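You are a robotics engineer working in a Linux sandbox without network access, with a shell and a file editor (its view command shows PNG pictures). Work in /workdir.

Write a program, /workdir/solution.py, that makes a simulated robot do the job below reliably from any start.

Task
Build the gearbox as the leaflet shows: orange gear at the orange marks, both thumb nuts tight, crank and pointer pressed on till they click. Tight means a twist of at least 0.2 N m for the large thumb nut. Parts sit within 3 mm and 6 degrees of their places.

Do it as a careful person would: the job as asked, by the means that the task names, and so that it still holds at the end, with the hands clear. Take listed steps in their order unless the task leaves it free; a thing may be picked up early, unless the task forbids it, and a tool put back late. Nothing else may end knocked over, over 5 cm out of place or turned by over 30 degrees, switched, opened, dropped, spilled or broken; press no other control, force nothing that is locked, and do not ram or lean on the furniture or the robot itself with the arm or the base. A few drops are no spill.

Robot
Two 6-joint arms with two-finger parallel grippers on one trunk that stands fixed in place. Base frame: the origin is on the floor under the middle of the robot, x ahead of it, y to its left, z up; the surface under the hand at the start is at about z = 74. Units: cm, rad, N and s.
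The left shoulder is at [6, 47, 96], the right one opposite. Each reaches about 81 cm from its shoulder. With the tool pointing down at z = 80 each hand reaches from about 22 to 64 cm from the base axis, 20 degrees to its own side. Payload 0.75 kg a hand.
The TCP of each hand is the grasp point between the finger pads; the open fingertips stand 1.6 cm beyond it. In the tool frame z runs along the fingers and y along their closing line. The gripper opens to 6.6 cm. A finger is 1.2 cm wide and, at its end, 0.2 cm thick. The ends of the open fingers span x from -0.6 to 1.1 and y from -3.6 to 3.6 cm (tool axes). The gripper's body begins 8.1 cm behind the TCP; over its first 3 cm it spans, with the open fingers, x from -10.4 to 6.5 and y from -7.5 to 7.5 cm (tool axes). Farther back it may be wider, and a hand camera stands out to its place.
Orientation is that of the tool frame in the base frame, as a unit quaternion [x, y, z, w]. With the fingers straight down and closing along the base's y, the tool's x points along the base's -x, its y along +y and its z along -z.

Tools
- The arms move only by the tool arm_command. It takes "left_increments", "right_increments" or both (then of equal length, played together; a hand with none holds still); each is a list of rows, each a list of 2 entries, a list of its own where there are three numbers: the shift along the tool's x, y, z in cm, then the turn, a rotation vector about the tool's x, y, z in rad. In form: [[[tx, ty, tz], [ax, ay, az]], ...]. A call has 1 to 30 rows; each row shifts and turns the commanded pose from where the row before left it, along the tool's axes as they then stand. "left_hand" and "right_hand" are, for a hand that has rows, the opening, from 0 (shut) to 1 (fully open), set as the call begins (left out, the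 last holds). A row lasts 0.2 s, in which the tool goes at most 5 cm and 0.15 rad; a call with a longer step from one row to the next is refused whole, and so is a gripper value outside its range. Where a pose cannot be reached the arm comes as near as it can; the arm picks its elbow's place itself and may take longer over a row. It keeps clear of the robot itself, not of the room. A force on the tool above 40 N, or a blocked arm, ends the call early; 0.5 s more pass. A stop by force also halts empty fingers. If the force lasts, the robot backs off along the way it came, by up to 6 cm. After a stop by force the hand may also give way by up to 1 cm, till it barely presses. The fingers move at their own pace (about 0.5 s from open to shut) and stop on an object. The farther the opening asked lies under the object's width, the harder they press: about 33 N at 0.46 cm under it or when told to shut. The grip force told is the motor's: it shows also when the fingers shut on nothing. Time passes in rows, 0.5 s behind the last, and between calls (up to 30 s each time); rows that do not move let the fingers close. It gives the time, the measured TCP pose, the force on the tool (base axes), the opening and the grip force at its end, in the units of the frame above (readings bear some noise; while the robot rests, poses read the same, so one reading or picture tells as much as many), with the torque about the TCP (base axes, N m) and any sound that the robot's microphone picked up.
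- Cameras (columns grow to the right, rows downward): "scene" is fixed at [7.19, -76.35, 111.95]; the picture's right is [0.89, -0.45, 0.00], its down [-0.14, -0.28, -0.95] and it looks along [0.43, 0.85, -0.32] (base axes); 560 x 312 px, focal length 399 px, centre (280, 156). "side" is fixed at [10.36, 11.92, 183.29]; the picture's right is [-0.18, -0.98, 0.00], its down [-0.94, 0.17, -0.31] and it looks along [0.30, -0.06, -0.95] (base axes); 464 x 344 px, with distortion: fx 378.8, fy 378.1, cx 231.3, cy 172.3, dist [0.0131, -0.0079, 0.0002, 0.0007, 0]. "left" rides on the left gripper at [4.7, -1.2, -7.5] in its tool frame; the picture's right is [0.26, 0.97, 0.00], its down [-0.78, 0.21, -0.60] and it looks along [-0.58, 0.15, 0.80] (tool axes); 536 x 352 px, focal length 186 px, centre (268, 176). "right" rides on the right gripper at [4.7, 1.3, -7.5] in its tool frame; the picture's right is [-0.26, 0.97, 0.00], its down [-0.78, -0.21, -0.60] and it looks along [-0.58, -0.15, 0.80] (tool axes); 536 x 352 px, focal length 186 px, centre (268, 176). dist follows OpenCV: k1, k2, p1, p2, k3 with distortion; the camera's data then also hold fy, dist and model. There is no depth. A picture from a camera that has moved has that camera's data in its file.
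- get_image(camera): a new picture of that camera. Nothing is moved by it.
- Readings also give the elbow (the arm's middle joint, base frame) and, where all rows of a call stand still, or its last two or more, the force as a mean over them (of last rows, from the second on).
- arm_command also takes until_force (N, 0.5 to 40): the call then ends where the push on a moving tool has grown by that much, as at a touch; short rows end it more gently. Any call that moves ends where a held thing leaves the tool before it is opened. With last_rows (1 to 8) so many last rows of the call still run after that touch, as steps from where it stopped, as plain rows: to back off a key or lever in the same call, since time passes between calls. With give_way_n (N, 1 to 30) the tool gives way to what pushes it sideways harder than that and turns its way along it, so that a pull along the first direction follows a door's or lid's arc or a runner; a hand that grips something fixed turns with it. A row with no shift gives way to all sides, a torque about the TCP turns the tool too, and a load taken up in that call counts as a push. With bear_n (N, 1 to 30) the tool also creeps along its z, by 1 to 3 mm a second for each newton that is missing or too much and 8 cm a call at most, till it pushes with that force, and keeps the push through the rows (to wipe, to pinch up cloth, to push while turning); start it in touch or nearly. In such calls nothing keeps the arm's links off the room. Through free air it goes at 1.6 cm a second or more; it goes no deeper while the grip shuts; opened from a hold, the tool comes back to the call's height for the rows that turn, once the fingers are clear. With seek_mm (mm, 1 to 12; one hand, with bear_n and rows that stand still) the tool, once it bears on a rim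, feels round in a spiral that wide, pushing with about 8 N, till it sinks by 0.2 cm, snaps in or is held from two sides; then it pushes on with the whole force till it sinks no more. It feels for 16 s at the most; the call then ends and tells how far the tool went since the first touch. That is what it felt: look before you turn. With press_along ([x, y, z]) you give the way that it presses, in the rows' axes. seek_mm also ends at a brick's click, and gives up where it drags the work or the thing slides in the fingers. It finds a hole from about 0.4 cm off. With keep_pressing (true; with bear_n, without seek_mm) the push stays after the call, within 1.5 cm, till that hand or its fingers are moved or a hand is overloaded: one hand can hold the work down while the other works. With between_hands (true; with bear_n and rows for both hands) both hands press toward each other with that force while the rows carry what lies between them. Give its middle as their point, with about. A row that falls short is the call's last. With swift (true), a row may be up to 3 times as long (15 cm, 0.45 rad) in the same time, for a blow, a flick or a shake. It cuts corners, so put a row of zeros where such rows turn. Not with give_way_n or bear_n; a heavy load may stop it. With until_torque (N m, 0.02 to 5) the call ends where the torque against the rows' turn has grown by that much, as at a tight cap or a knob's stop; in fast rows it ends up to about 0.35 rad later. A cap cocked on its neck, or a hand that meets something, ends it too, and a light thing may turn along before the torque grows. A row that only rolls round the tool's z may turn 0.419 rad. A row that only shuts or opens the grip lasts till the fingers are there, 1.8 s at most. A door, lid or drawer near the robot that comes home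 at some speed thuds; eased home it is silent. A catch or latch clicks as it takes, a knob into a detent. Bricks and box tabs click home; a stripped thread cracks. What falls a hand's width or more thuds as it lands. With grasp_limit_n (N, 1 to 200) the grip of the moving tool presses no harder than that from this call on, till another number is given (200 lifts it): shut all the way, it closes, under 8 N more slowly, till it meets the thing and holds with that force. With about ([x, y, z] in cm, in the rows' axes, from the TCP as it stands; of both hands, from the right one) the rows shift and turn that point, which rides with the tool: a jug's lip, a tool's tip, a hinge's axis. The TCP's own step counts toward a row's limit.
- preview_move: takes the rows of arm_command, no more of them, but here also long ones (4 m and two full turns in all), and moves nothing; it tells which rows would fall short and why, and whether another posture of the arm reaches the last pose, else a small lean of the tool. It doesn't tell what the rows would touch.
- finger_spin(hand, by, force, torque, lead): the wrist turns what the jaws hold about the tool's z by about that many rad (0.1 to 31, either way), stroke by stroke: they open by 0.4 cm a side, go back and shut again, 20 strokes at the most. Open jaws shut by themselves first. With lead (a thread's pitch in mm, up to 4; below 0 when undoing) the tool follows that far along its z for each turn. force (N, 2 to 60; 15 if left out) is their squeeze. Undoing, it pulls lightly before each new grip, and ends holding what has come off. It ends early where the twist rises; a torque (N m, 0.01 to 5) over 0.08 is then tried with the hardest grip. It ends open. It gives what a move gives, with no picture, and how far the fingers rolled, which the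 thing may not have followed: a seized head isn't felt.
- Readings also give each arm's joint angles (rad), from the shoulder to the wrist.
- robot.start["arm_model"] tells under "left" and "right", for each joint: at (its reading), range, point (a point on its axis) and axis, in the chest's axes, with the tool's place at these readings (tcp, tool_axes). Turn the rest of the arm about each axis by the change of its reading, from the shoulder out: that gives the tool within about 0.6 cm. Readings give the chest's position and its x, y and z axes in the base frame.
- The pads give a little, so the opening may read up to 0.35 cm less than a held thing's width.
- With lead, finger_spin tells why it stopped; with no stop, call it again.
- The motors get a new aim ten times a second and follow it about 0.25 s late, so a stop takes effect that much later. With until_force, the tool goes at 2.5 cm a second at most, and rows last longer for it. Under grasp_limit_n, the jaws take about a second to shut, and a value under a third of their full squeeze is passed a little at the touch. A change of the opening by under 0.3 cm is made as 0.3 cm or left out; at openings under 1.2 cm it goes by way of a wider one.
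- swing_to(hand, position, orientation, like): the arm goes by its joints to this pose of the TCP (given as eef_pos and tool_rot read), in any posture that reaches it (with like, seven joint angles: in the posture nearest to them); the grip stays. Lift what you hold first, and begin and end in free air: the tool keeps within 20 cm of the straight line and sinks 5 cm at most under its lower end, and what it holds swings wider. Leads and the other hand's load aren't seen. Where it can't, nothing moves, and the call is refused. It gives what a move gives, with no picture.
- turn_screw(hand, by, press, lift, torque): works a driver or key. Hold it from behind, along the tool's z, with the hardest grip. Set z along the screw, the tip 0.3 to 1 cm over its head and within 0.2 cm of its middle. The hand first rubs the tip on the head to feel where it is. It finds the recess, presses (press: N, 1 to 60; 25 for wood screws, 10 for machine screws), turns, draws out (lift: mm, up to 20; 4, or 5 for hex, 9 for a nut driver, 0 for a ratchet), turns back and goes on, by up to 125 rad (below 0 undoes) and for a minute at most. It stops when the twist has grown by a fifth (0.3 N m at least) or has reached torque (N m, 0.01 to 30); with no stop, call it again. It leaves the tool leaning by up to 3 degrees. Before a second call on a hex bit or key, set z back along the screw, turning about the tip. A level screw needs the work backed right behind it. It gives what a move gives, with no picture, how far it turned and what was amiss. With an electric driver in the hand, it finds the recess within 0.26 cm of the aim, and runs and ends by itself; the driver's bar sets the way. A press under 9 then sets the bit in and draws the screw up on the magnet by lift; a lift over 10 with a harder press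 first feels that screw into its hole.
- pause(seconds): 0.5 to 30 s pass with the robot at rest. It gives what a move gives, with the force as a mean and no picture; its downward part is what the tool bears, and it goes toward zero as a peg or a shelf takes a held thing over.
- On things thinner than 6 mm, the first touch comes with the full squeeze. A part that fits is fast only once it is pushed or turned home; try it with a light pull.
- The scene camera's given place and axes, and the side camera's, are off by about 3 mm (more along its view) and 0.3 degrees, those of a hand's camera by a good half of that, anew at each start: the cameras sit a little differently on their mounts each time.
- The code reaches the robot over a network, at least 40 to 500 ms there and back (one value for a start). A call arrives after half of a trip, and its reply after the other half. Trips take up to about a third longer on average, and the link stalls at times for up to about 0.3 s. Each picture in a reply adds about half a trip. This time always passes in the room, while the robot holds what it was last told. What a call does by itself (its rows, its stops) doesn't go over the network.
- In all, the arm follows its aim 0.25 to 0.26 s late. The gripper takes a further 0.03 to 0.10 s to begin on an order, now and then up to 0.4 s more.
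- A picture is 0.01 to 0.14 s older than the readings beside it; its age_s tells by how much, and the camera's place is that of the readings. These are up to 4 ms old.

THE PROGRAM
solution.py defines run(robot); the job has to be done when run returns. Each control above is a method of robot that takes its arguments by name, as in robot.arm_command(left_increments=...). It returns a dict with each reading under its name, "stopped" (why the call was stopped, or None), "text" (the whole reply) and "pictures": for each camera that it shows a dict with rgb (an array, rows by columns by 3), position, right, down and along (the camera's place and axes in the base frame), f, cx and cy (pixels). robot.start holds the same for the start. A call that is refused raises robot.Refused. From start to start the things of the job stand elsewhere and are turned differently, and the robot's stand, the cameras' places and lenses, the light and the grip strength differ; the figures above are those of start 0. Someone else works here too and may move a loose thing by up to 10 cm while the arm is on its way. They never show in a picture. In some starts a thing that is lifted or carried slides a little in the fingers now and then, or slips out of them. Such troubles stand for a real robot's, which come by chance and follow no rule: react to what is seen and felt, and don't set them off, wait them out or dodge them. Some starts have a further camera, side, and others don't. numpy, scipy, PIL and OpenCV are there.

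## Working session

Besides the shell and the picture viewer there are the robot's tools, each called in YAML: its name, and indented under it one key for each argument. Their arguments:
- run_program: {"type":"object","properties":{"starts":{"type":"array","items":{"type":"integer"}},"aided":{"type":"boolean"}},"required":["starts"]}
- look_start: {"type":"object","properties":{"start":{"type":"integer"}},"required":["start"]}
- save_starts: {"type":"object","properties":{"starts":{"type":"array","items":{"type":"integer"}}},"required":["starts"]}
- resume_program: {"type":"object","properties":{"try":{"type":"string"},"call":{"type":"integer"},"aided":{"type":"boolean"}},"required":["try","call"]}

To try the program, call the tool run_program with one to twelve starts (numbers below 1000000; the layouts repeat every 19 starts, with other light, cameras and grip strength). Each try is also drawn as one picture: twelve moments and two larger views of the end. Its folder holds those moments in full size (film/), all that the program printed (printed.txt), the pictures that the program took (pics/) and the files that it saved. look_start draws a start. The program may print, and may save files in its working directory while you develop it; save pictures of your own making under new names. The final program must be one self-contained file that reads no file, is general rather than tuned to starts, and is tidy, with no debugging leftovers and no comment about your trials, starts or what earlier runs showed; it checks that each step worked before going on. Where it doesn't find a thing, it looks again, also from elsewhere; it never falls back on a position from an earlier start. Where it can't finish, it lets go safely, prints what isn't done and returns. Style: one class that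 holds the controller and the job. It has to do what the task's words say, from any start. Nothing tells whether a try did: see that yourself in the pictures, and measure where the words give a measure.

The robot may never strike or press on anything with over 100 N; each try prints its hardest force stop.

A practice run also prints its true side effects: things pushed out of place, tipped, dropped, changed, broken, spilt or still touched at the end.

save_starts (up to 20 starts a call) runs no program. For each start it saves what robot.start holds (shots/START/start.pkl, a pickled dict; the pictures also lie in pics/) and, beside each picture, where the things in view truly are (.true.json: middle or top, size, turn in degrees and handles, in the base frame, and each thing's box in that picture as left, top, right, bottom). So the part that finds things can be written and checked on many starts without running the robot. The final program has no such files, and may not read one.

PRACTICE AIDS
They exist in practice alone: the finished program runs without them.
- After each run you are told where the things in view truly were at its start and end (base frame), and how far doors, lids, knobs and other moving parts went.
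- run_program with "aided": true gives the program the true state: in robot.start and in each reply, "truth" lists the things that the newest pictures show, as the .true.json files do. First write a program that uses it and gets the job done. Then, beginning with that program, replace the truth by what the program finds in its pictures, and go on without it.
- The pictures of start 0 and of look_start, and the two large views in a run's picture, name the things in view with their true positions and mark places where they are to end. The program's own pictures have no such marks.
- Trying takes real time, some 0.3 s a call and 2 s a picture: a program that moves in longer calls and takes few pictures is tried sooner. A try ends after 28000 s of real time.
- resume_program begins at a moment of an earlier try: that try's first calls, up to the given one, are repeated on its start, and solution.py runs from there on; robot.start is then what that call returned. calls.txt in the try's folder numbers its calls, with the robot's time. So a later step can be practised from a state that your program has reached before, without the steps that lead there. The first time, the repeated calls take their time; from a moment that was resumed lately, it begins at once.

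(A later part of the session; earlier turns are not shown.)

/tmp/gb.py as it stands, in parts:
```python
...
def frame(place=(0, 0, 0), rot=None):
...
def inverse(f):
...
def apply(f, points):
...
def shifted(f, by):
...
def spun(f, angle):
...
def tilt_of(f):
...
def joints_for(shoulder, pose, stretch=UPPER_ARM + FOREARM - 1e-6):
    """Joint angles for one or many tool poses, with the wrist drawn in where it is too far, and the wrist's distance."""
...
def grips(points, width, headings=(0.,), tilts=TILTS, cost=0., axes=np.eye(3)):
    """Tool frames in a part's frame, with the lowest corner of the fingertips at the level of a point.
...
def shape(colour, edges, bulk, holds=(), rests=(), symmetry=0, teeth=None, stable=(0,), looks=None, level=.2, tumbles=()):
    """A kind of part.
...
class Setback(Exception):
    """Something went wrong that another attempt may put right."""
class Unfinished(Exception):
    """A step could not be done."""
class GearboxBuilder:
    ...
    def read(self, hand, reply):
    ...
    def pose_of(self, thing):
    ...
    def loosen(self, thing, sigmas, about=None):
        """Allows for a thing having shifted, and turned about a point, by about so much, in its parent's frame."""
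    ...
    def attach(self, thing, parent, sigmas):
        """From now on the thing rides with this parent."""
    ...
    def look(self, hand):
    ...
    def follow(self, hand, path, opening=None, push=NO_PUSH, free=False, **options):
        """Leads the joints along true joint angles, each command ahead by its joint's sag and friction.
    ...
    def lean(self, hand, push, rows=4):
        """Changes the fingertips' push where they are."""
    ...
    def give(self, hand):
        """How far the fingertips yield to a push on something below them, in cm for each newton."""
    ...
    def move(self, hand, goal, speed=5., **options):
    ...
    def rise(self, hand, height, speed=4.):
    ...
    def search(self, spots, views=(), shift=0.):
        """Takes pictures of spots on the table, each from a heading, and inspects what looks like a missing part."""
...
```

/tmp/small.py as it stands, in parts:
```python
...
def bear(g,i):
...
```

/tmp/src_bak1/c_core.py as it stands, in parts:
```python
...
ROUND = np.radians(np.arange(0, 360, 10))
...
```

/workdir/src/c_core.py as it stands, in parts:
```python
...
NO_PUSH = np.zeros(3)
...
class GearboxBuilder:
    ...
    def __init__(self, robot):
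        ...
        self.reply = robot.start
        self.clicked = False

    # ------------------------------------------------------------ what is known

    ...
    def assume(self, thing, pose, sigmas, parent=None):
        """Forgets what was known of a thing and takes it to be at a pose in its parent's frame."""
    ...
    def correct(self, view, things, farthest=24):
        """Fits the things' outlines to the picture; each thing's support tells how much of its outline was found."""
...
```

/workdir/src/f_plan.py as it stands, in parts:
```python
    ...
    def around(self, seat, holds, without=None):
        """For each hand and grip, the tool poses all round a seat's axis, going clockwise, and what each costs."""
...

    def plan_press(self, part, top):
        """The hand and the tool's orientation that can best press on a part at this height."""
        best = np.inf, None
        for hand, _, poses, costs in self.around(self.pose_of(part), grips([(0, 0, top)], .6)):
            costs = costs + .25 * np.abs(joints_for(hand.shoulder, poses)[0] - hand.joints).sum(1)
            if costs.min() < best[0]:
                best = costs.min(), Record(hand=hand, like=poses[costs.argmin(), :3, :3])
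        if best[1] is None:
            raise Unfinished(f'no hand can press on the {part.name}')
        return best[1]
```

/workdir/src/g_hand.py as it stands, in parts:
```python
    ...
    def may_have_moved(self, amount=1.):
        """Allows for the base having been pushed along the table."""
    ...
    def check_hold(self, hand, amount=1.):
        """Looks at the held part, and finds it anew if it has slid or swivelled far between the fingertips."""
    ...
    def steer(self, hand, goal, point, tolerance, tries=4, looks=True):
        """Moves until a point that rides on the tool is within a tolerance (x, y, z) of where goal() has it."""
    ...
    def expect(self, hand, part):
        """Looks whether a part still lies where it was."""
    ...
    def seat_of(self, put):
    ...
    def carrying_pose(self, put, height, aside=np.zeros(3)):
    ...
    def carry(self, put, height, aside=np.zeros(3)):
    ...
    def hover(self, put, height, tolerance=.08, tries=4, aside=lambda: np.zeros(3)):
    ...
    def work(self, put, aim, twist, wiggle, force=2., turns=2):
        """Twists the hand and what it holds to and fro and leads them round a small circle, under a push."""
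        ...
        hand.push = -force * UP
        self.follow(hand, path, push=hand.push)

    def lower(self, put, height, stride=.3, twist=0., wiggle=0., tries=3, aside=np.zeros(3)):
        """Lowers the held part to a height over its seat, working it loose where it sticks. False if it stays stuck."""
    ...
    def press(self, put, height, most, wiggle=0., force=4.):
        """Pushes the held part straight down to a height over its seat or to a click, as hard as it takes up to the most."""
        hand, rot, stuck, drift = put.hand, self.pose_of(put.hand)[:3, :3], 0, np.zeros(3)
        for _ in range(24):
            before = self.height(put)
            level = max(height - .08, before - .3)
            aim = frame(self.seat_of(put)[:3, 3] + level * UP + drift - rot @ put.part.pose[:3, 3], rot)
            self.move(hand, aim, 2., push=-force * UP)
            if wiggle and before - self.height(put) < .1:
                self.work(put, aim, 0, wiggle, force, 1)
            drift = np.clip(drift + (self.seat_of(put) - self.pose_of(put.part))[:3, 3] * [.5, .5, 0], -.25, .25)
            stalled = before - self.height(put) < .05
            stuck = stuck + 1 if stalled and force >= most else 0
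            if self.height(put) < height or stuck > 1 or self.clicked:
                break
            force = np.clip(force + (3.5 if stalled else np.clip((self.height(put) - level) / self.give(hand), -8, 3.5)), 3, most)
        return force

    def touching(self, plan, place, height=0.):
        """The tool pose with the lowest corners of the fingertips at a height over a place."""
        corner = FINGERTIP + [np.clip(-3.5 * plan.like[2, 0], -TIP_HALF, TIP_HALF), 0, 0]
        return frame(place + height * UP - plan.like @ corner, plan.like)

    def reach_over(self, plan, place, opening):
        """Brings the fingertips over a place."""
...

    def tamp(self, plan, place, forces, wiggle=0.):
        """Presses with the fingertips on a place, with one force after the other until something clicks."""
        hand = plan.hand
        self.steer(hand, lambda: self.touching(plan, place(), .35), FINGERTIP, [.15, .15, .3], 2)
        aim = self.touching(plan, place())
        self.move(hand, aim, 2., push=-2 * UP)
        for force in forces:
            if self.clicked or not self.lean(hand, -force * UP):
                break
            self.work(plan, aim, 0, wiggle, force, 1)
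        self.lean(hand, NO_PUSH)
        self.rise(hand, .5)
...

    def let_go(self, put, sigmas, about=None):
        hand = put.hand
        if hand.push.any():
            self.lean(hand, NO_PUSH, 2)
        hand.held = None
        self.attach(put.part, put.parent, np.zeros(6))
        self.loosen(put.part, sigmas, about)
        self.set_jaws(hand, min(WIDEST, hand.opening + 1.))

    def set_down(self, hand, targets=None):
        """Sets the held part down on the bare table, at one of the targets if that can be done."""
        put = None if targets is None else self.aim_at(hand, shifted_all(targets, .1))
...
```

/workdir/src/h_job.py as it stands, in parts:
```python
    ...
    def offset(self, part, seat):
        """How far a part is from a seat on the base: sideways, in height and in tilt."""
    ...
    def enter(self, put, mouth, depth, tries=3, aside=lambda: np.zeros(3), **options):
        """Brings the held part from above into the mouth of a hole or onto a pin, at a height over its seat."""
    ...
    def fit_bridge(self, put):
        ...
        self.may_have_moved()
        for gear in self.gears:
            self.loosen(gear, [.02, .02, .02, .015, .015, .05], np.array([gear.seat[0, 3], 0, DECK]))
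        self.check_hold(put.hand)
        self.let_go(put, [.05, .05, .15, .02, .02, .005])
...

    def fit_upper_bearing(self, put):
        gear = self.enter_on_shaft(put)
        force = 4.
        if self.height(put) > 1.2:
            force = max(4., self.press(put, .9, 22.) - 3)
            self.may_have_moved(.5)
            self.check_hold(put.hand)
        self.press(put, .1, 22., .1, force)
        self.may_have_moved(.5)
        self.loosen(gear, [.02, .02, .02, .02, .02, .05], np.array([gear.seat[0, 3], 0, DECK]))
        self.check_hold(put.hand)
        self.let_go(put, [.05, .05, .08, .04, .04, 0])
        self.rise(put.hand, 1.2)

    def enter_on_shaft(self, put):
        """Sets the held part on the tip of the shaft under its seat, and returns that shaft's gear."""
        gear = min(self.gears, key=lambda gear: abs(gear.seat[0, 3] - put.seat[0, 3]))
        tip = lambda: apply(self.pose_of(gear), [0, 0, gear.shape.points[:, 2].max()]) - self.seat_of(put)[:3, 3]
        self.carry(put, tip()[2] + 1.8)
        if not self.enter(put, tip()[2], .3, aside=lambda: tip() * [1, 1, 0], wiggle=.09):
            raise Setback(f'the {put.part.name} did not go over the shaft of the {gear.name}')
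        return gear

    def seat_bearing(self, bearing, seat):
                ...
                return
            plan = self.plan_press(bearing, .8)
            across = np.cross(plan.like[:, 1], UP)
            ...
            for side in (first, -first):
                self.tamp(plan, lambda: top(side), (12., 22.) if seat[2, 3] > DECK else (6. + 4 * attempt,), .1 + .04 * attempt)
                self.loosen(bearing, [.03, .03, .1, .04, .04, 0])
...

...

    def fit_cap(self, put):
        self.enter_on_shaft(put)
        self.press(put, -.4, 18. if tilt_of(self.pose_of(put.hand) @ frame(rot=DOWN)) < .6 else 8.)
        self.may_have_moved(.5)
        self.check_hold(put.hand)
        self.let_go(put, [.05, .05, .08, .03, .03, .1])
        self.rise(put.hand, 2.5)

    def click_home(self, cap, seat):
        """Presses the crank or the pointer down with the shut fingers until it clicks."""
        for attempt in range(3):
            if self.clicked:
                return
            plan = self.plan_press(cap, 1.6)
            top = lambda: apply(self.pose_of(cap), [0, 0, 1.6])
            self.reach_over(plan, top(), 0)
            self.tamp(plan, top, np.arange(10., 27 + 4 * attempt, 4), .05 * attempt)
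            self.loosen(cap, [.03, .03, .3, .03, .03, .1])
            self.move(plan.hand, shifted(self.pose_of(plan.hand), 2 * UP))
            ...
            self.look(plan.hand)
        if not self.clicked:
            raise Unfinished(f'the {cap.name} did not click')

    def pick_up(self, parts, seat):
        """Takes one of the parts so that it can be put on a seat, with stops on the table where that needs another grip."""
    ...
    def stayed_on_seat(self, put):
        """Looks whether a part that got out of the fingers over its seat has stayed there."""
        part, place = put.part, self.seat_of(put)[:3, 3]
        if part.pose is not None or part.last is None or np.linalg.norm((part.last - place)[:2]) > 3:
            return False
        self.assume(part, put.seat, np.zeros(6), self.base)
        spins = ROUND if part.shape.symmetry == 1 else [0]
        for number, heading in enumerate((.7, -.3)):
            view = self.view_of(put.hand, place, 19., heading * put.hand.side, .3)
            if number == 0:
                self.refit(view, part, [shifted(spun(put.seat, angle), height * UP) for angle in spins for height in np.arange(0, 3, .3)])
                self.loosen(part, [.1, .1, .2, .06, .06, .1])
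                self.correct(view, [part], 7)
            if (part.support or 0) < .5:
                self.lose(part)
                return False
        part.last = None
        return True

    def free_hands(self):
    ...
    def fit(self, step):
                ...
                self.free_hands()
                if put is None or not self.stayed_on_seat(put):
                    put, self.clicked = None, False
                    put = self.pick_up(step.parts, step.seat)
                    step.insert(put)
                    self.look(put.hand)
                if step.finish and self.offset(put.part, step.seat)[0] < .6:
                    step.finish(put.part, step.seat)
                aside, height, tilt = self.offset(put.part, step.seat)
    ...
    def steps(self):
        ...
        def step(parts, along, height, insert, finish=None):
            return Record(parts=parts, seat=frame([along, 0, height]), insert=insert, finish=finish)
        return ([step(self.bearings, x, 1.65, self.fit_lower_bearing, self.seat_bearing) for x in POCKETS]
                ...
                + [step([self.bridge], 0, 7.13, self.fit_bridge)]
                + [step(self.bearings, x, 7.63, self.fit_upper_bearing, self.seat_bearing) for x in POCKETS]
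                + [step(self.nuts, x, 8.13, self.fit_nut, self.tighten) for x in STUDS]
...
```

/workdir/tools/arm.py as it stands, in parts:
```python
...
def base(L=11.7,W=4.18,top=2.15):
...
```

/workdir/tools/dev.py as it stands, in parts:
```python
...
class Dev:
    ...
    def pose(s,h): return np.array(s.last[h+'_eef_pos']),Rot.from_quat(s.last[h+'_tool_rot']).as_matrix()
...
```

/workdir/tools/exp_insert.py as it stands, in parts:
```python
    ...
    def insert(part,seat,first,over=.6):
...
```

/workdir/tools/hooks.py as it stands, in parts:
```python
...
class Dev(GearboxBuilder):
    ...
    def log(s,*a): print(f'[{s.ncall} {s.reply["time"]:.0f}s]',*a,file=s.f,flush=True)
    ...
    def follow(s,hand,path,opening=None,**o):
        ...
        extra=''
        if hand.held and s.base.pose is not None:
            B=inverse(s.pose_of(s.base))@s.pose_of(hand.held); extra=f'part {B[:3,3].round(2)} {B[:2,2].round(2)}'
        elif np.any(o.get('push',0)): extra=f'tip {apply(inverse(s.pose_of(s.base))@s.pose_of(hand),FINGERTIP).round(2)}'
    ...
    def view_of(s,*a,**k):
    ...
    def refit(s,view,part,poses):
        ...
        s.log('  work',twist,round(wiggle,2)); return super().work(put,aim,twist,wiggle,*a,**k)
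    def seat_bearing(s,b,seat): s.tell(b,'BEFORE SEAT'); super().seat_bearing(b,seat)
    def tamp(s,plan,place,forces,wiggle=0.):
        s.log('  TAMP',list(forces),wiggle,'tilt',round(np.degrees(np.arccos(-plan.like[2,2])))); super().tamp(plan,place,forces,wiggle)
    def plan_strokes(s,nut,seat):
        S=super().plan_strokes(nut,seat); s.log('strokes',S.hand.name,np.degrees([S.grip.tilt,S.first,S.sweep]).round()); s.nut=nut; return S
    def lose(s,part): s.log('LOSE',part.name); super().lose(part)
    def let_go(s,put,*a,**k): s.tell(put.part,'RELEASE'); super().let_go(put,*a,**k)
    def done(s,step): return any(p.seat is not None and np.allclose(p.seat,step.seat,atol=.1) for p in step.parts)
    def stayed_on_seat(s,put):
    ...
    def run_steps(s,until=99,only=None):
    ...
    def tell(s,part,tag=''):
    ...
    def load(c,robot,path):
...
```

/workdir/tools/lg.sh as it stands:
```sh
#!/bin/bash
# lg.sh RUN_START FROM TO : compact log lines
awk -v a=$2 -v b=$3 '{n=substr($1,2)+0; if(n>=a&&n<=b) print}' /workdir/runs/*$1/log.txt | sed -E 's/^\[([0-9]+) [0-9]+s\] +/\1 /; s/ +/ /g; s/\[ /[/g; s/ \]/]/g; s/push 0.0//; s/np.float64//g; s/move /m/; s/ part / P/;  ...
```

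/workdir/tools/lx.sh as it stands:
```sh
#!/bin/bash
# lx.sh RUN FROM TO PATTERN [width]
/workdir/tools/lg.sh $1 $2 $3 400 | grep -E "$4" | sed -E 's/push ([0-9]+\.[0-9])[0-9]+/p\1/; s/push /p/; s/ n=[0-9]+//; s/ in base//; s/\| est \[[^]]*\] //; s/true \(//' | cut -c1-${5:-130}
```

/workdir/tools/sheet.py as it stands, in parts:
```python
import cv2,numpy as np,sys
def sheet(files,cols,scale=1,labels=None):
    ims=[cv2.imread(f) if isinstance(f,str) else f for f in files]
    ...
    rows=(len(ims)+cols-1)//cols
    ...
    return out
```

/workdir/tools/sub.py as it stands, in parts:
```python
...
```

```bash
cd /workdir/tools; python - <<'EOF'
from sub import sub
sub('g_hand.py','''        hand, rot, stuck, drift = put.hand, self.pose_of(put.hand)[:3, :3], 0, np.zeros(3)
        for _ in range(24):
            before = self.height(put)
            level = max(height - .08, before - .3)
            aim = frame(self.seat_of(put)[:3, 3] + level * UP + drift - rot @ put.part.pose[:3, 3], rot)
            self.move(hand, aim, 2., push=-force * UP)
            if wiggle and before - self.height(put) < .1:
                self.work(put, aim, 0, wiggle, force, 1)
            drift = np.clip(drift + (self.seat_of(put) - self.pose_of(put.part))[:3, 3] * [.5, .5, 0], -.25, .25)
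            stalled = before - self.height(put) < .05
            stuck = stuck + 1 if stalled and force >= most else 0
            if self.height(put) < height or stuck > 1 or self.clicked:
                break
            force = np.clip(force + (3.5 if stalled else np.clip((self.height(put) - level) / self.give(hand), -8, 3.5)), 3, most)
        return force
''','''        hand, rot, stuck, drift = put.hand, self.pose_of(put.hand)[:3, :3], 0, np.zeros(3)
        for _ in range(24):
            before = self.height(put)
            level = max(height - .08, before - .3)
            aim = frame(self.seat_of(put)[:3, 3] + level * UP + drift - rot @ put.part.pose[:3, 3], rot)
            if not self.move(hand, aim, 2., push=-force * UP):
                return
            if wiggle and before - self.height(put) < .1 and not self.work(put, aim, 0, wiggle, force, 1):
                return
            sunk = before - self.height(put)
            if not hand.held:
                self.loosen(put.part, [.04, .04, .02, .01, .01, .01])
                self.may_have_moved(.2)
                self.look(hand)
            if self.height(put) > .35:
                drift = np.clip(drift + (self.seat_of(put) - self.pose_of(put.part))[:3, 3] * [.5, .5, 0], -.35, .35)
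            stuck = stuck + 1 if sunk < .05 and force >= most else 0
            if self.height(put) < height or stuck > 1 or self.clicked:
                return
            force = np.clip(force + (3.5 if sunk < .05 else np.clip((before - sunk - level) / self.give(hand), -8, 3.5)), 3, most)
''')
sub('g_hand.py','''        self.follow(hand, path, push=hand.push)

    def lower''','''        return self.follow(hand, path, push=hand.push)

    def lower''')
sub('h_job.py','''        gear = self.enter_on_shaft(put)
        force = 4.
        if self.height(put) > 1.2:
            force = max(4., self.press(put, .9, 22.) - 3)
            self.may_have_moved(.5)
            self.check_hold(put.hand)
        self.press(put, .1, 22., .1, force)
        self.may_have_moved(.5)
        self.loosen(gear, [.02, .02, .02, .02, .02, .05], np.array([gear.seat[0, 3], 0, DECK]))
        self.check_hold(put.hand)
        self.let_go(put, [.05, .05, .08, .04, .04, 0])
        self.rise(put.hand, 1.2)

    def enter_on_shaft(self, put):
        """Sets the held part on the tip of the shaft under its seat, and returns that shaft's gear."""
        gear = min(self.gears, key=lambda gear: abs(gear.seat[0, 3] - put.seat[0, 3]))
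        tip = lambda: apply(self.pose_of(gear), [0, 0, gear.shape.points[:, 2].max()]) - self.seat_of(put)[:3, 3]
        self.carry(put, tip()[2] + 1.8)
        if not self.enter(put, tip()[2], .3, aside=lambda: tip() * [1, 1, 0], wiggle=.09):
            raise Setback(f'the {put.part.name} did not go over the shaft of the {gear.name}')
        return gear
''','''        self.start_on_shaft(put)
        self.let_go(put, [.08, .08, .08, .03, .03, 0])
        self.rise(put.hand, 1.2)

    def may_lean(self, seat):
        """Allows for the gear under a seat having leant in its lower bearing, and returns it."""
        gear = min(self.gears, key=lambda gear: abs(gear.seat[0, 3] - seat[0, 3]))
        self.loosen(gear, [.02, .02, .02, .015, .015, .05], np.array([seat[0, 3], 0, DECK]))
        return gear

    def start_on_shaft(self, put):
        """Sets the held part on the tip of the shaft under its seat and pushes it on, no harder than the grip can bear."""
        gear = self.may_lean(put.seat)
        tip = lambda: apply(self.pose_of(gear), [0, 0, gear.shape.points[:, 2].max()]) - self.seat_of(put)[:3, 3]
        self.carry(put, tip()[2] + 1.8)
        for _ in range(3):
            self.hover(put, tip()[2] + .3, aside=lambda: tip() * [1, 1, 0])
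            mouth = tip()[2]
            self.move(put.hand, self.carrying_pose(put, mouth - .45, tip() * [1, 1, 0]), 1.5)
            self.press(put, mouth - .45 if mouth > 2 else .3, 12., .1)
            self.may_have_moved(.5)
            self.may_lean(put.seat)
            self.check_hold(put.hand)
            if self.height(put) < mouth - .15:
                return
            self.lean(put.hand, NO_PUSH)
            self.rise(put.hand, .6, 2.)
        raise Setback(f'the {put.part.name} did not go over the shaft of the {gear.name}')

    def drive_bearing(self, bearing, seat):
        """Pushes a bearing down its shaft and into its pocket, with a fingertip on either side of the shaft."""
        for attempt in range(5):
            _, height, tilt = self.offset(bearing, seat)
            if height < .12 + .03 * attempt and tilt < .06 + .01 * attempt:
                return
            plan = self.plan_press(self.pose_of(self.base) @ shifted(seat, height * UP), .8)
            hand, across = plan.hand, np.cross(plan.like[:, 1], UP)
            high_side = across * np.clip(-4 * self.pose_of(bearing)[:3, 2] @ across, -.4, .4) * (attempt > 0)
            top = lambda: apply(self.pose_of(bearing), [0, 0, .8]) + high_side
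            self.reach_over(plan, top(), 1.3)
            self.touch(plan, top)
            put = Record(hand=hand, part=bearing, parent=self.base, seat=seat)
            self.attach(bearing, hand, np.zeros(6))
            self.press(put, .03, 26., .12 + .04 * attempt, 9.)
            self.lean(hand, NO_PUSH)
            self.attach(bearing, self.base, [.08, .08, .15, .04, .04, 0])
            self.may_lean(seat)
            self.rise(hand, .5)
            self.move(hand, shifted(self.pose_of(hand), .8 * UP), opening=3.6)
            self.look(hand)
''')
sub('h_job.py','''        for gear in self.gears:
            self.loosen(gear, [.02, .02, .02, .015, .015, .05], np.array([gear.seat[0, 3], 0, DECK]))
''','''        for gear in self.gears:
            self.may_lean(gear.seat)
''')
sub('h_job.py','''            plan = self.plan_press(bearing, .8)''','''            plan = self.plan_press(self.pose_of(self.base) @ seat, .8)''')
sub('h_job.py','''(12., 22.) if seat[2, 3] > DECK else (6. + 4 * attempt,)''','''[6. + 4 * attempt]''')
sub('h_job.py','''plan = self.plan_press(cap, 1.6)''','''plan = self.plan_press(self.pose_of(self.base) @ shifted(seat, .4 * UP), 1.6)''')
sub('h_job.py','''        self.enter_on_shaft(put)
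        self.press(put, -.4, 18. if tilt_of(self.pose_of(put.hand) @ frame(rot=DOWN)) < .6 else 8.)
        self.may_have_moved(.5)
        self.check_hold(put.hand)
''','''        self.start_on_shaft(put)
''')
sub('h_job.py','''step(self.bearings, x, 7.63, self.fit_upper_bearing, self.seat_bearing)''','''step(self.bearings, x, 7.63, self.fit_upper_bearing, self.drive_bearing)''')
sub('g_hand.py','''    def tamp(self, plan, place, forces, wiggle=0.):
        """Presses with the fingertips on a place, with one force after the other until something clicks."""
        hand = plan.hand
        self.steer(hand, lambda: self.touching(plan, place(), .35), FINGERTIP, [.15, .15, .3], 2)
        aim = self.touching(plan, place())
        self.move(hand, aim, 2., push=-2 * UP)
''','''    def touch(self, plan, place):
        """Sets the fingertips on a place, and returns the tool's pose for that."""
        self.steer(plan.hand, lambda: self.touching(plan, place(), .3), FINGERTIP, [.11, .11, .3], 3)
        aim = self.touching(plan, place())
        self.move(plan.hand, aim, 2., push=-2 * UP)
        return aim

    def tamp(self, plan, place, forces, wiggle=0.):
        """Presses with the fingertips on a place, with one force after the other until something clicks."""
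        hand, aim = plan.hand, self.touch(plan, place)
''')
sub('f_plan.py','''    def plan_press(self, part, top):
        """The hand and the tool's orientation that can best press on a part at this height."""
        best = np.inf, None
        for hand, _, poses, costs in self.around(self.pose_of(part), grips([(0, 0, top)], .6)):
            costs = costs + .25 * np.abs(joints_for(hand.shoulder, poses)[0] - hand.joints).sum(1)
''','''    def plan_press(self, pose, top):
        """The hand and the tool's orientation that can best press on a part at this pose, so high over its underside."""
        best = np.inf, None
        for hand, grip, poses, costs in self.around(pose, grips([(0, 0, top)], .6, tilts=np.r_[TILTS, .07, .2])):
            costs = costs + 4 * grip.tilt + .2 * np.abs(joints_for(hand.shoulder, poses)[0] - hand.joints).sum(1)
''')
sub('f_plan.py','''raise Unfinished(f'no hand can press on the {part.name}')''','''raise Unfinished('no hand can press the part home')''')
EOF
grep -h -A40 "=== STEP 1[78]" ../runs/029_start76/log.txt >/dev/null; python ub.py 17,18 029_start76 029_start82 029_start79 | cut -c1-900; for s in 76 82 79; do ./lg.sh 029_start$s 0 3000 200 | grep -E "snap|click" | cut -c1-100; done
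```

```text
029_start76 17 grip15.0 4:9.67 3:9.39 3:9.37 7:9.36 10:9.36 14:9.35 17:9.34 18:9.33 18:9.24
029_start76 18 grip-78.0 4:9.54 4:9.58 7:9.34 3:8.72t 3:8.73t 3:8.73t 3:8.72t 3:8.72t 3:8.71t 3:8.68t 3:8.69t 3:8.68t 3:8.65t
029_start82 17 grip8.0 4:9.48 3:9.29 4:9.27 7:9.27 11:9.24 14:9.22 18:9.21 18:9.20 18:9.20
029_start82 18 grip-78.0 4:9.53 3:9.53 7:9.37
029_start79 17 grip15.0 4:9.89 4:9.50 3:9.44 5:9.42 8:9.41 12:9.39 15:9.28 grip15.0 4:9.50 3:9.43 5:9.40 8:9.40 12:9.39 15:9.37 18:9.37 18:9.36 10:11.01t 14:11.02t 18:11.02t 22:10.97t 26:10.99t 10:11.05t 14:11.02t 18:11.00t 22:10.98t 26:10.99t 30:11.10t 10:11.02t 14:10.99t 18:11.00t 22:10.96t 26:11.00t 30:10.96t 34:10.96t
1340 !! arm_command None {'heard': 'snap'} 
1381 !! arm_command None {'heard': 'snap'} 
1671 !! arm_command None {'heard': 'snap'} 
1703 !! arm_command None {'heard': 'snap'} 
1421 !! arm_command None {'heard': 'snap'} 
 File "/tmp/gb.py", line 1907, in click_home
 raise Unfinished(f'the {cap.name} did not click')
gb.Unfinished: the pointer did not click
```

```bash
cd /workdir/tools; python - <<'EOF'
from sub import sub
sub('h_job.py','''    def fit_cap(self, put):
        self.start_on_shaft(put)
''','''    def fit_cap(self, put):
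        most = 18. if tilt_of(self.pose_of(put.hand) @ frame(rot=DOWN)) < .6 else 8.
        self.start_on_shaft(put, 8.)
        self.press(put, -.4, most)
        self.may_have_moved(.5)
        self.check_hold(put.hand)
''')
sub('h_job.py','''        self.start_on_shaft(put)
''','''        self.start_on_shaft(put, 12.)
''')
sub('h_job.py','def start_on_shaft(self, put):','def start_on_shaft(self, put, most):')
sub('h_job.py','''else .3, 12., .1)''','''else .3, most, .1)''')
EOF
./lx.sh 029_start79 1418 1475 "RELEASE|DONE|PRINT|TAKE|RETRY|in hand|snap|look|LOSE" 150; python ov.py 029_start79 small 1422 1426 1432 1439
```

```text
1421 !! arm_command None {'heard': 'snap'} 
1422 look l poin:0.9
1422 RELEASE pointer [5.98 -0.06 9.32] axis [0.012 -0.009] | true None
1426 look l 
1426 PRINT The pointer does not sit right; trying again.
1426 RETRY pointer lost False stayed False
1426 TAKE pointer left cost 0.48 grip 15.0 final True at [44.9 1.9 84.3] tilt 1
1428 look l 
1430 look l 
1435 look l 
1438 look l gree:0.3 poin:0.7 bear:0.0
1438 in hand [-0.08 -0 -0.07] [0.04 -0] open 1.81
1440 look l gree:0.2 poin:0.8 slee:0.2 bear:0.0
1442 look l gree:0.2 poin:0.8 slee:0.2 bear:0.0
1444 look l gree:0.2 poin:0.8 slee:0.1 bear:0.0
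1446 look l gree:0.2 poin:0.8 slee:0.0 bear:0.0
1448 look l gree:0.2 poin:0.8 bear:0.0
1451 look l gree:0.4 poin:0.8 bear:0.2
1460 look l poin:0.7
1460 RELEASE pointer [5.97 -0.16 9.39] axis [0.002 0.016] | true None
1464 look l 
1466 look l 
1468 look l 
1470 look l Traceback (most recent call last):
  File "/workdir/tools/ov.py", line 12, in <module>
    ims=[cv2.imread(glob.glob(f'{run}/ov/{int(n):04d}*.jpg')[0]) for n in a]
                    ~~~~~~~~~~~~~~~~~~~~~~~~~~~~~~~~~~~~~~~~^^^
IndexError: list index out of range
```

```bash
cd /workdir/tools; python ov.py 029_start79 small 1422 1426 1428 1435 1438 1464; ./lg.sh 029_start79 1419 1438 140 | grep -v "^14.. look"
```

```text
1419 ml n=3 e[-1.5 1.3 2.9] F [-1 -0 11] push 8.168910296013582 P[5.99 -0.01 9.41] [0.01 0]
1420 ml n=3 e[-1.5 1.5 2.8] F [-2 1 13] push 11.668910296013582 P[5.99 -0.02 9.39] [0 0]
1421 !! arm_command None {'heard': 'snap'} 
1421 ml n=3 e[-1.8 1.4 1.8] F [-2 0 18] push 15.168910296013582 P[5.99 -0.01 9.28] [0.02 -0.01]
1422 RELEASE pointer in base [5.98 -0.06 9.32] axis [0.012 -0.009] | est [44.98 1.86 84.11] | true None
1423 ml n=2 e[-0.2 0.5 3.2] F [3 -3 -3]  P[5.95 -0.1 9.63] [0.01 -0.01]
1425 ml n=6 e[0.5 -0.5 2.9] F [1 -0 -2]  
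1426 PRINT The pointer does not sit right; trying again.
1426 RETRY pointer lost False stayed False
1426 TAKE pointer left cost 0.48 grip 15.0 final True at [44.9 1.9 84.3] tilt 1
1427 ml n=5 e[0.4 1.8 0.1] F [3 -4 -0]  
1429 ml n=8 e[0.4 0.7 1.5] F [1 -2 2]  
1431 ml n=4 e[-1.4 0.2 0.5] F [0 -0 2]  
1432 ml n=2 e[-1.4 -0.2 0.4] F [-1 0 0]  
1433 ml n=2 e[0.2 1.6 0.7] F [-2 1 -0]  
1434 ml n=2 e[-0.9 0.3 0.5] F [2 -2 -0]  
1437 ml n=7 e[-2.2 1.9 -8.8] F [-0 1 -10]  P[5.89 -0.46 10.99] [-0 -0.01]
1438 in hand [-0.08 -0 -0.07] [0.04 -0] open 1.81
```

View /workdir/view/a.png

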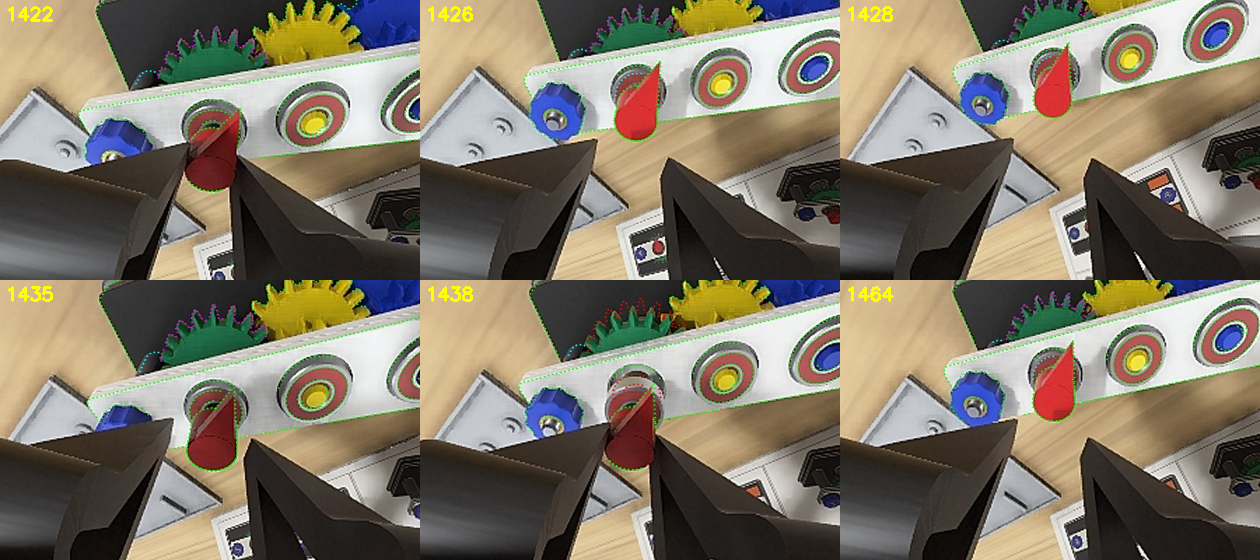

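```bash
cd /workdir/tools; python - <<'EOF'
from sub import sub
sub('g_hand.py','''        if hand.push.any():
            self.lean(hand, NO_PUSH, 2)
        hand.held = None
        self.attach(put.part, put.parent, np.zeros(6))
        self.loosen(put.part, sigmas, about)
        self.set_jaws''','''        self.attach(put.part, put.parent, np.zeros(6))
        self.loosen(put.part, sigmas, about)
        hand.held = None
        if hand.push[2] < -4:
            self.lean(hand, -3 * UP, 3)
        self.set_jaws''')
sub('h_job.py','''        for attempt in range(3):
            if self.clicked:
                return
            plan = self.plan_press(self.pose_of(self.base) @ shifted(seat, .4 * UP), 1.6)
            top = lambda: apply(self.pose_of(cap), [0, 0, 1.6])
            self.reach_over(plan, top(), 0)
            self.tamp(plan, top, np.arange(10., 27 + 4 * attempt, 4), .05 * attempt)
''','''        for attempt in range(3):
            if self.clicked and self.offset(cap, seat)[1] < .22 + .05 * attempt:
                return
            plan = self.plan_press(self.pose_of(self.base) @ shifted(seat, .4 * UP), 1.6)
            top = lambda: apply(self.pose_of(cap), [0, 0, 1.6])
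            self.reach_over(plan, top(), 0)
            self.tamp(plan, top, [12.] if self.clicked else np.arange(10., 27 + 4 * attempt, 4), .05 * attempt)
''')
sub('g_hand.py','''            if self.clicked or not self.lean(hand, -force * UP):
                break
            self.work(plan, aim, 0, wiggle, force, 1)
''','''            if not self.lean(hand, -force * UP) or not self.work(plan, aim, 0, wiggle, force, 1) or self.clicked:
                break
''')
sub('h_job.py','''        if not self.clicked:
            raise Unfinished(f'the {cap.name} did not click')
''','''        if not self.clicked:
            self.doubts.append(f'the {cap.name} was not heard to click')
''')
sub('c_core.py','''        self.clicked = False
''','''        self.clicked = False
        self.doubts = []
''')
sub('h_job.py','''        """Looks whether a part that got out of the fingers over its seat has stayed there."""
        part, place = put.part, self.seat_of(put)[:3, 3]
        if part.pose is not None or part.last is None or np.linalg.norm((part.last - place)[:2]) > 3:
            return False
        self.assume(part, put.seat, np.zeros(6), self.base)
        spins = ROUND if part.shape.symmetry == 1 else [0]
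        for number, heading in enumerate((.7, -.3)):
            view = self.view_of(put.hand, place, 19., heading * put.hand.side, .3)
            if number == 0:
                self.refit(view, part, [shifted(spun(put.seat, angle), height * UP) for angle in spins for height in np.arange(0, 3, .3)])
                self.loosen(part, [.1, .1, .2, .06, .06, .1])
                self.correct(view, [part], 7)
            if (part.support or 0) < .5:
                self.lose(part)
                return False
        part.last = None
        return True
''','''        """Looks afresh whether a part that was last known over its seat is on that seat's axis, at whatever height."""
        part, place = put.part, self.seat_of(put)[:3, 3]
        last = part.last if part.pose is None else self.pose_of(part)[:3, 3]
        if last is None or np.linalg.norm((last - place)[:2]) > 3:
            return False
        spins, seen = ROUND if part.shape.symmetry == 1 else [0], 0
        for heading, tilt in ((.7, .3), (-.3, .3), (.2, 0), (1.1, .5)):
            part.pose = part.pose if seen else None
            view = self.view_of(put.hand, place, 19., heading * put.hand.side, tilt)
            if not seen:
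                self.assume(part, put.seat, [.15, .15, .2, .06, .06, .1], self.base)
                self.refit(view, part, [shifted(spun(put.seat, angle), height * UP) for angle in spins for height in np.arange(0, 3, .25)])
                self.correct(view, [part], 7)
            seen = seen + 1 if (part.support or 0) > .5 else 0
            if seen == 2:
                part.last = None
                return True
        self.lose(part)
        return False
''')
sub('h_job.py','''                if put is None or not self.stayed_on_seat(put):
                    put, self.clicked = None, False
                    put = self.pick_up(step.parts, step.seat)
                    step.insert(put)
                    self.look(put.hand)
                if step.finish and self.offset(put.part, step.seat)[0] < .6:
''','''                if put is None or not ((step.stays or put.part.pose is None) and self.stayed_on_seat(put)):
                    put, self.clicked = None, False
                    put = self.pick_up(step.parts, step.seat)
                    step.insert(put)
                    self.expect(put.hand, put.part)
                if step.finish and self.offset(put.part, step.seat)[0] < .7:
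''')
sub('h_job.py','''            return Record(parts=parts, seat=frame([along, 0, height]), insert=insert, finish=finish)''','''            return Record(parts=parts, seat=frame([along, 0, height]), insert=insert, finish=finish, stays=height > 7.5)''')
EOF
cat > ../solution.py <<'EOF'
import sys; sys.path.insert(0,'/workdir/tools')
from hooks import *
def run(robot):
    b=Dev.load(robot,'/workdir/runs/029_start81/s11.pkl'); b.doubts=[]; b.clicked=False
    for h in b.hands: h.synced=False
    b.run_steps(only=[11,12,13,14])
EOF
python - <<'EOF'
from sub import sub
sub('/workdir/tools/hooks.py','''    def seat_bearing(s,b,seat): s.tell(b,'BEFORE SEAT'); super().seat_bearing(b,seat)
''','''    def seat_bearing(s,b,seat): s.tell(b,'BEFORE SEAT'); super().seat_bearing(b,seat)
    def drive_bearing(s,b,seat): s.tell(b,'BEFORE SEAT'); super().drive_bearing(b,seat)
    def touch(s,plan,place): s.log('  TOUCH',plan.hand.name,'tilt',round(np.degrees(np.arccos(-plan.like[2,2])))); return super().touch(plan,place)
    def press(s,put,*a,**k):
        s.pressed=put.part
        try: return super().press(put,*a,**k)
        finally: s.pressed=None; s.tell(put.part,'PRESSED')
''')
sub('/workdir/tools/hooks.py','''        if hand.held and s.base.pose is not None:
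            B=inverse(s.pose_of(s.base))@s.pose_of(hand.held);''','''        part=hand.held or getattr(s,'pressed',None)
        if part and part.pose is not None and s.base.pose is not None:
            B=inverse(s.pose_of(s.base))@s.pose_of(part);''')
EOF
```

```text
(no output)
```

resume_program:
  try: "029_start81"
  call: 505
  aided: true

```text
start 81: the program ran to its end; ended at 1456 s after 351 calls; force stops 0; side effects: none; picture: runs/035_start81/film.png
truly, at the start (base frame, cm): gearbox base middle [46.2, 1.4, 79.0], turned -91.0 degrees; orange gear shaft middle [56.0, 33.6, 79.0], turned 0.0 degrees; blue gear shaft middle [35.6, 18.0, 77.8], turned 173.0 degrees; yellow gear shaft middle [36.1, 9.5, 77.8], turned 166.0 degrees; green gear shaft middle [36.1, 37.8, 78.6], turned -24.0 degrees; red-sealed bearing middle [50.6, -18.6, 75.3], turned -93.0 degrees; red-sealed bearing middle [50.3, -23.5, 75.3], turned -93.0 degrees; red-sealed bearing middle [50.0, -28.5, 75.3], turned -93.0 degrees; red-sealed bearing middle [49.7, -33.5, 75.3], turned -93.0 degrees; red-sealed bearing middle [44.4, -18.2, 75.3], turned -93.0 degrees; red-sealed bearing middle [44.1, -23.2, 75.3], turned -93.0 degrees; red-sealed bearing middle [43.8, -28.2, 75.3], turned -93.0 degrees; red-sealed bearing middle [43.5, -33.2, 75.3], turned -93.0 degrees; bearing bridge middle [56.3, -28.9, 75.8], turned -93.0 degrees; pillar sleeve middle [64.0, 31.5, 76.5], turned -28.0 degrees; pillar sleeve middle [34.8, -6.4, 76.5], turned 58.0 degrees
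truly, at the end (base frame, cm): gearbox base middle [45.9, 1.2, 79.0], turned -90.0 degrees; orange gear shaft middle [45.9, 7.2, 79.7], turned -15.0 degrees; blue gear shaft middle [45.9, 3.2, 78.9], turned 169.0 degrees; yellow gear shaft middle [45.9, -0.8, 78.9], turned 153.0 degrees; green gear shaft middle [45.8, -4.8, 79.7], turned 12.0 degrees; red-sealed bearing middle [45.9, 3.2, 82.0], turned -134.0 degrees; red-sealed bearing middle [45.9, -4.8, 82.0], turned 14.0 degrees; red-sealed bearing middle [45.9, 7.2, 76.0], turned -130.0 degrees; red-sealed bearing middle [45.9, 7.2, 82.0], turned -132.0 degrees; red-sealed bearing middle [45.9, -0.8, 82.0], turned -2.0 degrees; bearing bridge middle [45.9, 1.2, 81.6], turned -90.0 degrees; pillar sleeve middle [45.8, -9.0, 78.6], turned -59.0 degrees; large thumb nut middle [49.4, -38.6, 75.0], turned -94.0 degrees; large thumb nut middle [33.0, -17.9, 74.6], turned -92.0 degrees; hand crank middle [45.7, 18.9, 75.3], turned -147.0 degrees; pointer cap middle [34.0, 27.5, 74.8], turned -44.0 degrees
```

```bash
cd /workdir; cat > tools/ub.py <<'EOF'
import re,sys,glob
for run in sys.argv[2:]:
    L=open(glob.glob(f'/workdir/runs/{run}/log.txt')[0]).read().split('\n'); step=-1; out=[]
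    steps=set(map(int,sys.argv[1].split(',')))
    for l in L:
        m=re.search(r'=== STEP (\d+)',l)
        if m:
            if out: print(run[4:],step,' '.join(out)[:1100])
            step=int(m[1]); out=[]
        if step not in steps: continue
        m=re.search(r'n=(\d+) .*push ([\d.]+) (part|tip) \[\s*(\S+)\s+(\S+)\s+([^\s\]]+)',l)
        if m and float(m[2])>2 and int(m[1])<9: out.append(f'{float(m[2]):.0f}:{float(m[6]):.2f}'+'t'*(m[3]=='tip'))
        m=re.search(r'^\[(\d+).*(RELEASE|PRESSED|BEFORE SEAT|DONE).*in base \[\s*(\S+)\s+(\S+)\s+([^\s\]]+).*true (?:None|\(\[[^,]+, [^,]+, ([\d.]+)\], (\d+))',l)
        if m and m[2]!='RELEASE': out.append(f'<{m[1]}{m[2][0]} {float(m[3]):.2f},{float(m[4]):.2f},{float(m[5]):.2f} true {float(m[6] or 0)-74.4:.1f} {m[7]}°>')
        if 'TAKE' in l: out.append('grip'+re.search(r'grip (\S+)\.',l)[1])
        if 'TOUCH' in l: out.append('touch'+l.split()[-1])
        for k in ('REFIT','PRINT','LOSE','!! arm_command stopped','snap'):
            if k in l: out.append(k[:9] if k!='PRINT' else '"'+l.split('PRINT ')[1][:45]+'"')
    if out: print(run[4:],step,' '.join(out)[:1100])
EOF
python tools/ub.py 11,12,13,14 035_start81
```

```text
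start81 11 grip29 4:10.03 4:9.96 8:9.90 <527P -5.78,-0.10,9.85 true 9.8 2°> 3:10.98t <532B -5.87,-0.03,9.94 true 9.8 2°> touch4 9:9.79 10:9.81 14:9.73 15:9.72 18:9.45 19:9.32 20:9.29 23:9.25 22:8.65 23:8.40 23:8.32 23:7.97 23:7.79 26:7.75 26:7.73 <582P -5.98,-0.05,7.72 true 7.6 0°> <586D -5.97,-0.04,7.69 true 7.6 0°>
start81 12 grip22 4:8.49 5:8.31 5:8.23 6:8.19 10:8.12 11:8.00 11:7.95 <623P -1.92,-0.12,7.90 true 7.9 1°> 3:8.94t <628B -1.96,-0.10,7.97 true 7.9 1°> touch11 9:7.87 12:7.84 13:7.65 14:7.68 17:7.72 21:7.70 24:7.70 26:7.70 26:7.73 <662P -2.05,-0.16,7.73 true 7.6 0°> <666D -2.03,-0.11,7.67 true 7.6 0°>
start81 13 grip15 4:8.47 5:8.38 6:8.33 7:8.25 8:8.20 9:8.11 12:8.02 12:7.99 12:7.95 <699P 2.01,0.01,7.92 true 7.9 2°> 3:8.67t <704B 2.05,-0.06,8.00 true 7.9 2°> touch15 9:7.93 12:7.89 13:7.90 17:7.87 18:7.72 19:7.71 22:7.69 26:7.68 26:7.79 26:7.83 <737P 2.24,-0.22,7.82 true 7.6 1°> touch11 9:7.71 12:7.73 16:7.71 20:7.71 23:7.72 26:7.74 26:7.81 <771P 2.21,-0.20,7.78 true 7.6 1°> <775D 2.17,-0.14,7.80 true 7.6 0°>
start81 14 grip8 4:10.03 5:9.95 <796P 6.09,-0.01,9.86 true 9.9 1°> 3:10.68t <801B 6.06,-0.33,9.85 true 9.9 4°> touch8 9:9.80 10:9.76 11:9.76 14:9.68 15:9.52 16:9.36 17:8.61 15:8.53 16:7.91 14:7.75 15:7.66 15:7.67 19:7.65 22:7.65 26:7.66 26:7.70 26:7.66 <852P 6.06,-0.05,7.67 true 7.6 1°> <856D 6.06,0.01,7.68 true 7.6 0°>
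```

```bash
cd /workdir; for s in 76 77 78 79 80 81 82 83 84 85; do echo "== $s: $(tools/lg.sh 029_start$s 0 3000 300 | awk '/=== STEP 4/{exit} /=== STEP/{printf "|%s ",$1} /TAKE/{printf "T%s%s ",substr($4,1,1),$8} /PRINT/{printf "[%s %s] ",$1,substr($0,index($0,"PRINT")+15,34)} /TAMP/{printf "t"} /REFIT/{printf "R"} /work/{printf "."} END{print $1}')"; done | sed 's/e bearing //g; s/\.0 / /g'
```

```text
== 76: |119 Tr29 ...[143 ng does not sit right; trying agai] Tl8 ...|174 Tr22 RRR.[194 thslipped out of the fin] Rt.t.|221 Tr15 ..|251 Tr29 ..[276 thslipped out of the fin] R282
== 77: |118 Tr42 ....[143 thslipped out of the fin] Rt.t.t.t.t.t.|204 Tr36 ..|234 Tr29 ..|259 Tr36 ..282
== 78: |114 Tr29 [124 thslipped out of the fin] Tr29 .[155 thslipped out of the fin] Rt.t.t.t.t.t.|216 Tr22 ..t.t.|260 Tr15 ...t.t.|309 Tr29 ...t.t.357
== 79: |119 Tr0 Tl8 ...t.t.|193 Tr0 Tl8 ....t.t.|269 Tr0 Tl15 [300 this not where it was; t] Tr0 Tl15 .........t.t.t.t.t.t.|447 Tl22 ..470
== 80: |118 Tr0 Tl8 ...|169 Tr0 Tl0 ....t.t.t.t.t.t.|280 Tr29 [291 the fingers missed the bearing; tr] Tr29 .t.t.|344 Tr0 [347 this not where it was; t] Tr0 Tl15 ....t.t.t.t.450
== 81: |120 Tr29 ...|145 Tr22 ....|175 Tr15 ...|200 Tr8 .....t.t.257
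== 82: |120 Tr22 Tl8 ..t.t.|186 Tl22 .....t.t.|238 Tr15 Tr8 Tl8 .........t.t.t.t.t.t.|406 Tr8 Tl15 ......t.t.t.t.503
== 83: |118 Tr29 ..[141 thslipped out of the fin] Rt.t.|168 Tr22 R.....t.t.t.t.t.t.t.t.[278 ng does not sit right; trying agai] Tr29 [290 thslipped out of the fin] RTr36 [316 thslipped out of the fin] Tr22 [350 thslipped out of the fin] Tr22 ..t.t.|413 Tr8 [415 this not where it was; t] Tr8 [431 this not where it was; t] Tr8 ......t.t.|493 Tr8 ........t.t.t.t.588
== 84: |118 Tr29 R........|157 Tr22 ...t.t.t.t.|218 Tr15 ..|246 Tr29 ..t.t.295
== 85: |120 Tr15 ..|144 Tr8 ..|168 Tr8 ..|190 Tr8 ....214
```

```bash
cd /workdir; tools/lx.sh 029_start76 270 276 "." 120;  tools/lx.sh 029_start77 134 143 "." 120; tools/lx.sh 029_start78 120 124 "." 160;  tools/lx.sh 029_start78 150 155 "." 120; tools/lx.sh 029_start83 136 141 "." 120
```

```text
270 mr e[-1.3 -0.7 -1.9] F [0 1 1]  P[6.06 -0.16 2.31] [-0.01 0]
271 look r bear:0.7 bear:0.7 bear:1.0
272 mr e[-0.3 1.6 1.3] F [0 -0 -1]  P[5.82 0 2.63] [0 0]
273 look r bear:0.6 bear:1.0
274 mr e[0.3 -0.2 -0.6] F [-0 -0 3]  P[6.03 0.02 1.97] [-0.01 0]
274 work 0.24 0.0
275 mr e[-1.3 0 -2.1] F [2 6 -1] p2.0 P[5.95 -0.16 1.72] [0.01 0.01]
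275 work 0.24 0.0
276 !! arm_command stopped in row 2 (right hand): the held thing left the tool; the commanded pose is now the measured o
276 LOSE bearing
276 PRINT Setback: the bearing slipped out of the fingers; trying again.
134 mr e[-1 0.1 0.2] F [-3 -3 1]  P[-6.03 -0.1 2.05] [0.01 0.01]
134 work 0.24 0.0
135 mr e[-0.2 -0.8 -0.3] F [-3 -5 4] p2.0 P[-5.92 -0.03 1.98] [-0 -0]
135 work 0.24 0.0
136 mr e[-0.3 -0.8 0.3] F [-4 -4 3] p2.0 P[-5.92 -0.04 1.97] [-0 -0]
136 work 0.24 0.0
137 mr e[-0.3 -0.7 0.2] F [-3 -4 3] p2.0 P[-5.93 -0.04 1.94] [-0.01 0]
138 look r blue:0.2 bear:0.9
139 mr e[1.3 0.6 1.3] F [3 3 -2]  P[-5.82 -0.02 2.93] [-0.15 0.1]
140 mr e[-0.3 0.2 -1] F [4 4 -4]  P[-6.03 -0.01 2.43] [0 0]
141 look r bear:0.9
142 mr e[0.4 0 0.3] F [2 0 1]  P[-6.02 0.02 2.07] [0 0.01]
142 work 0.24 0.1
143 !! arm_command stopped in row 4 (right hand): the held thing left the tool; the commanded pose is now the measured o
143 LOSE bearing
143 PRINT Setback: the bearing slipped out of the fingers; trying again.
120 look r 
122 mr e[-0.2 0.1 -0.2] F [1 0 -2]  P[18.52 0.3 3.4] [-0 -0.01]
123 look r bear:1.0
123 in hand [0.01 -0.01 -0.02] [0 0] open 2.49
124 !! arm_command stopped in row 5 (right hand): the held thing left the tool; the commanded pose is now the measured one {'stopped in row 5 (right hand)': 'th
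124 LOSE bearing
124 PRINT Setback: the bearing slipped out of the fingers; trying again.
124 RETRY bearing lost True stayed False
150 mr e[-0.3 0.3 -0.3] F [-5 -6 1]  P[-6.04 -0.03 2.47] [0 0]
151 look r bear:1.0
152 mr e[-0.1 0.2 -0.6] F [5 7 -2]  P[-6.02 -0 2.44] [0 0]
153 look r bear:1.0
154 mr e[-0.1 -0.6 1.1] F [-1 -1 1]  P[-5.94 -0 2.14] [0 -0]
154 work 0.24 0.1
155 !! arm_command stopped in row 8 (right hand): the held thing left the tool; the commanded pose is now the measured o
155 LOSE bearing
155 PRINT Setback: the bearing slipped out of the fingers; trying again.
136 look r bear:1.0
137 mr e[0.3 -1.1 -0.8] F [4 6 -2]  P[-5.88 -0.03 2.42] [-0 0.01]
138 look r bear:0.9
139 mr e[-0.5 -1.3 -0] F [-1 -1 4]  P[-5.89 -0.09 2.03] [-0 0]
139 work 0.24 0.0
140 mr e[0 -0.3 -1.3] F [3 4 -2] p2.0 P[-5.96 -0.02 1.86] [-0 0.01]
140 work 0.24 0.0
141 !! arm_command stopped in row 16 (right hand): the held thing left the tool; the commanded pose is now the measured 
141 LOSE bearing
141 PRINT Setback: the bearing slipped out of the fingers; trying again.
```

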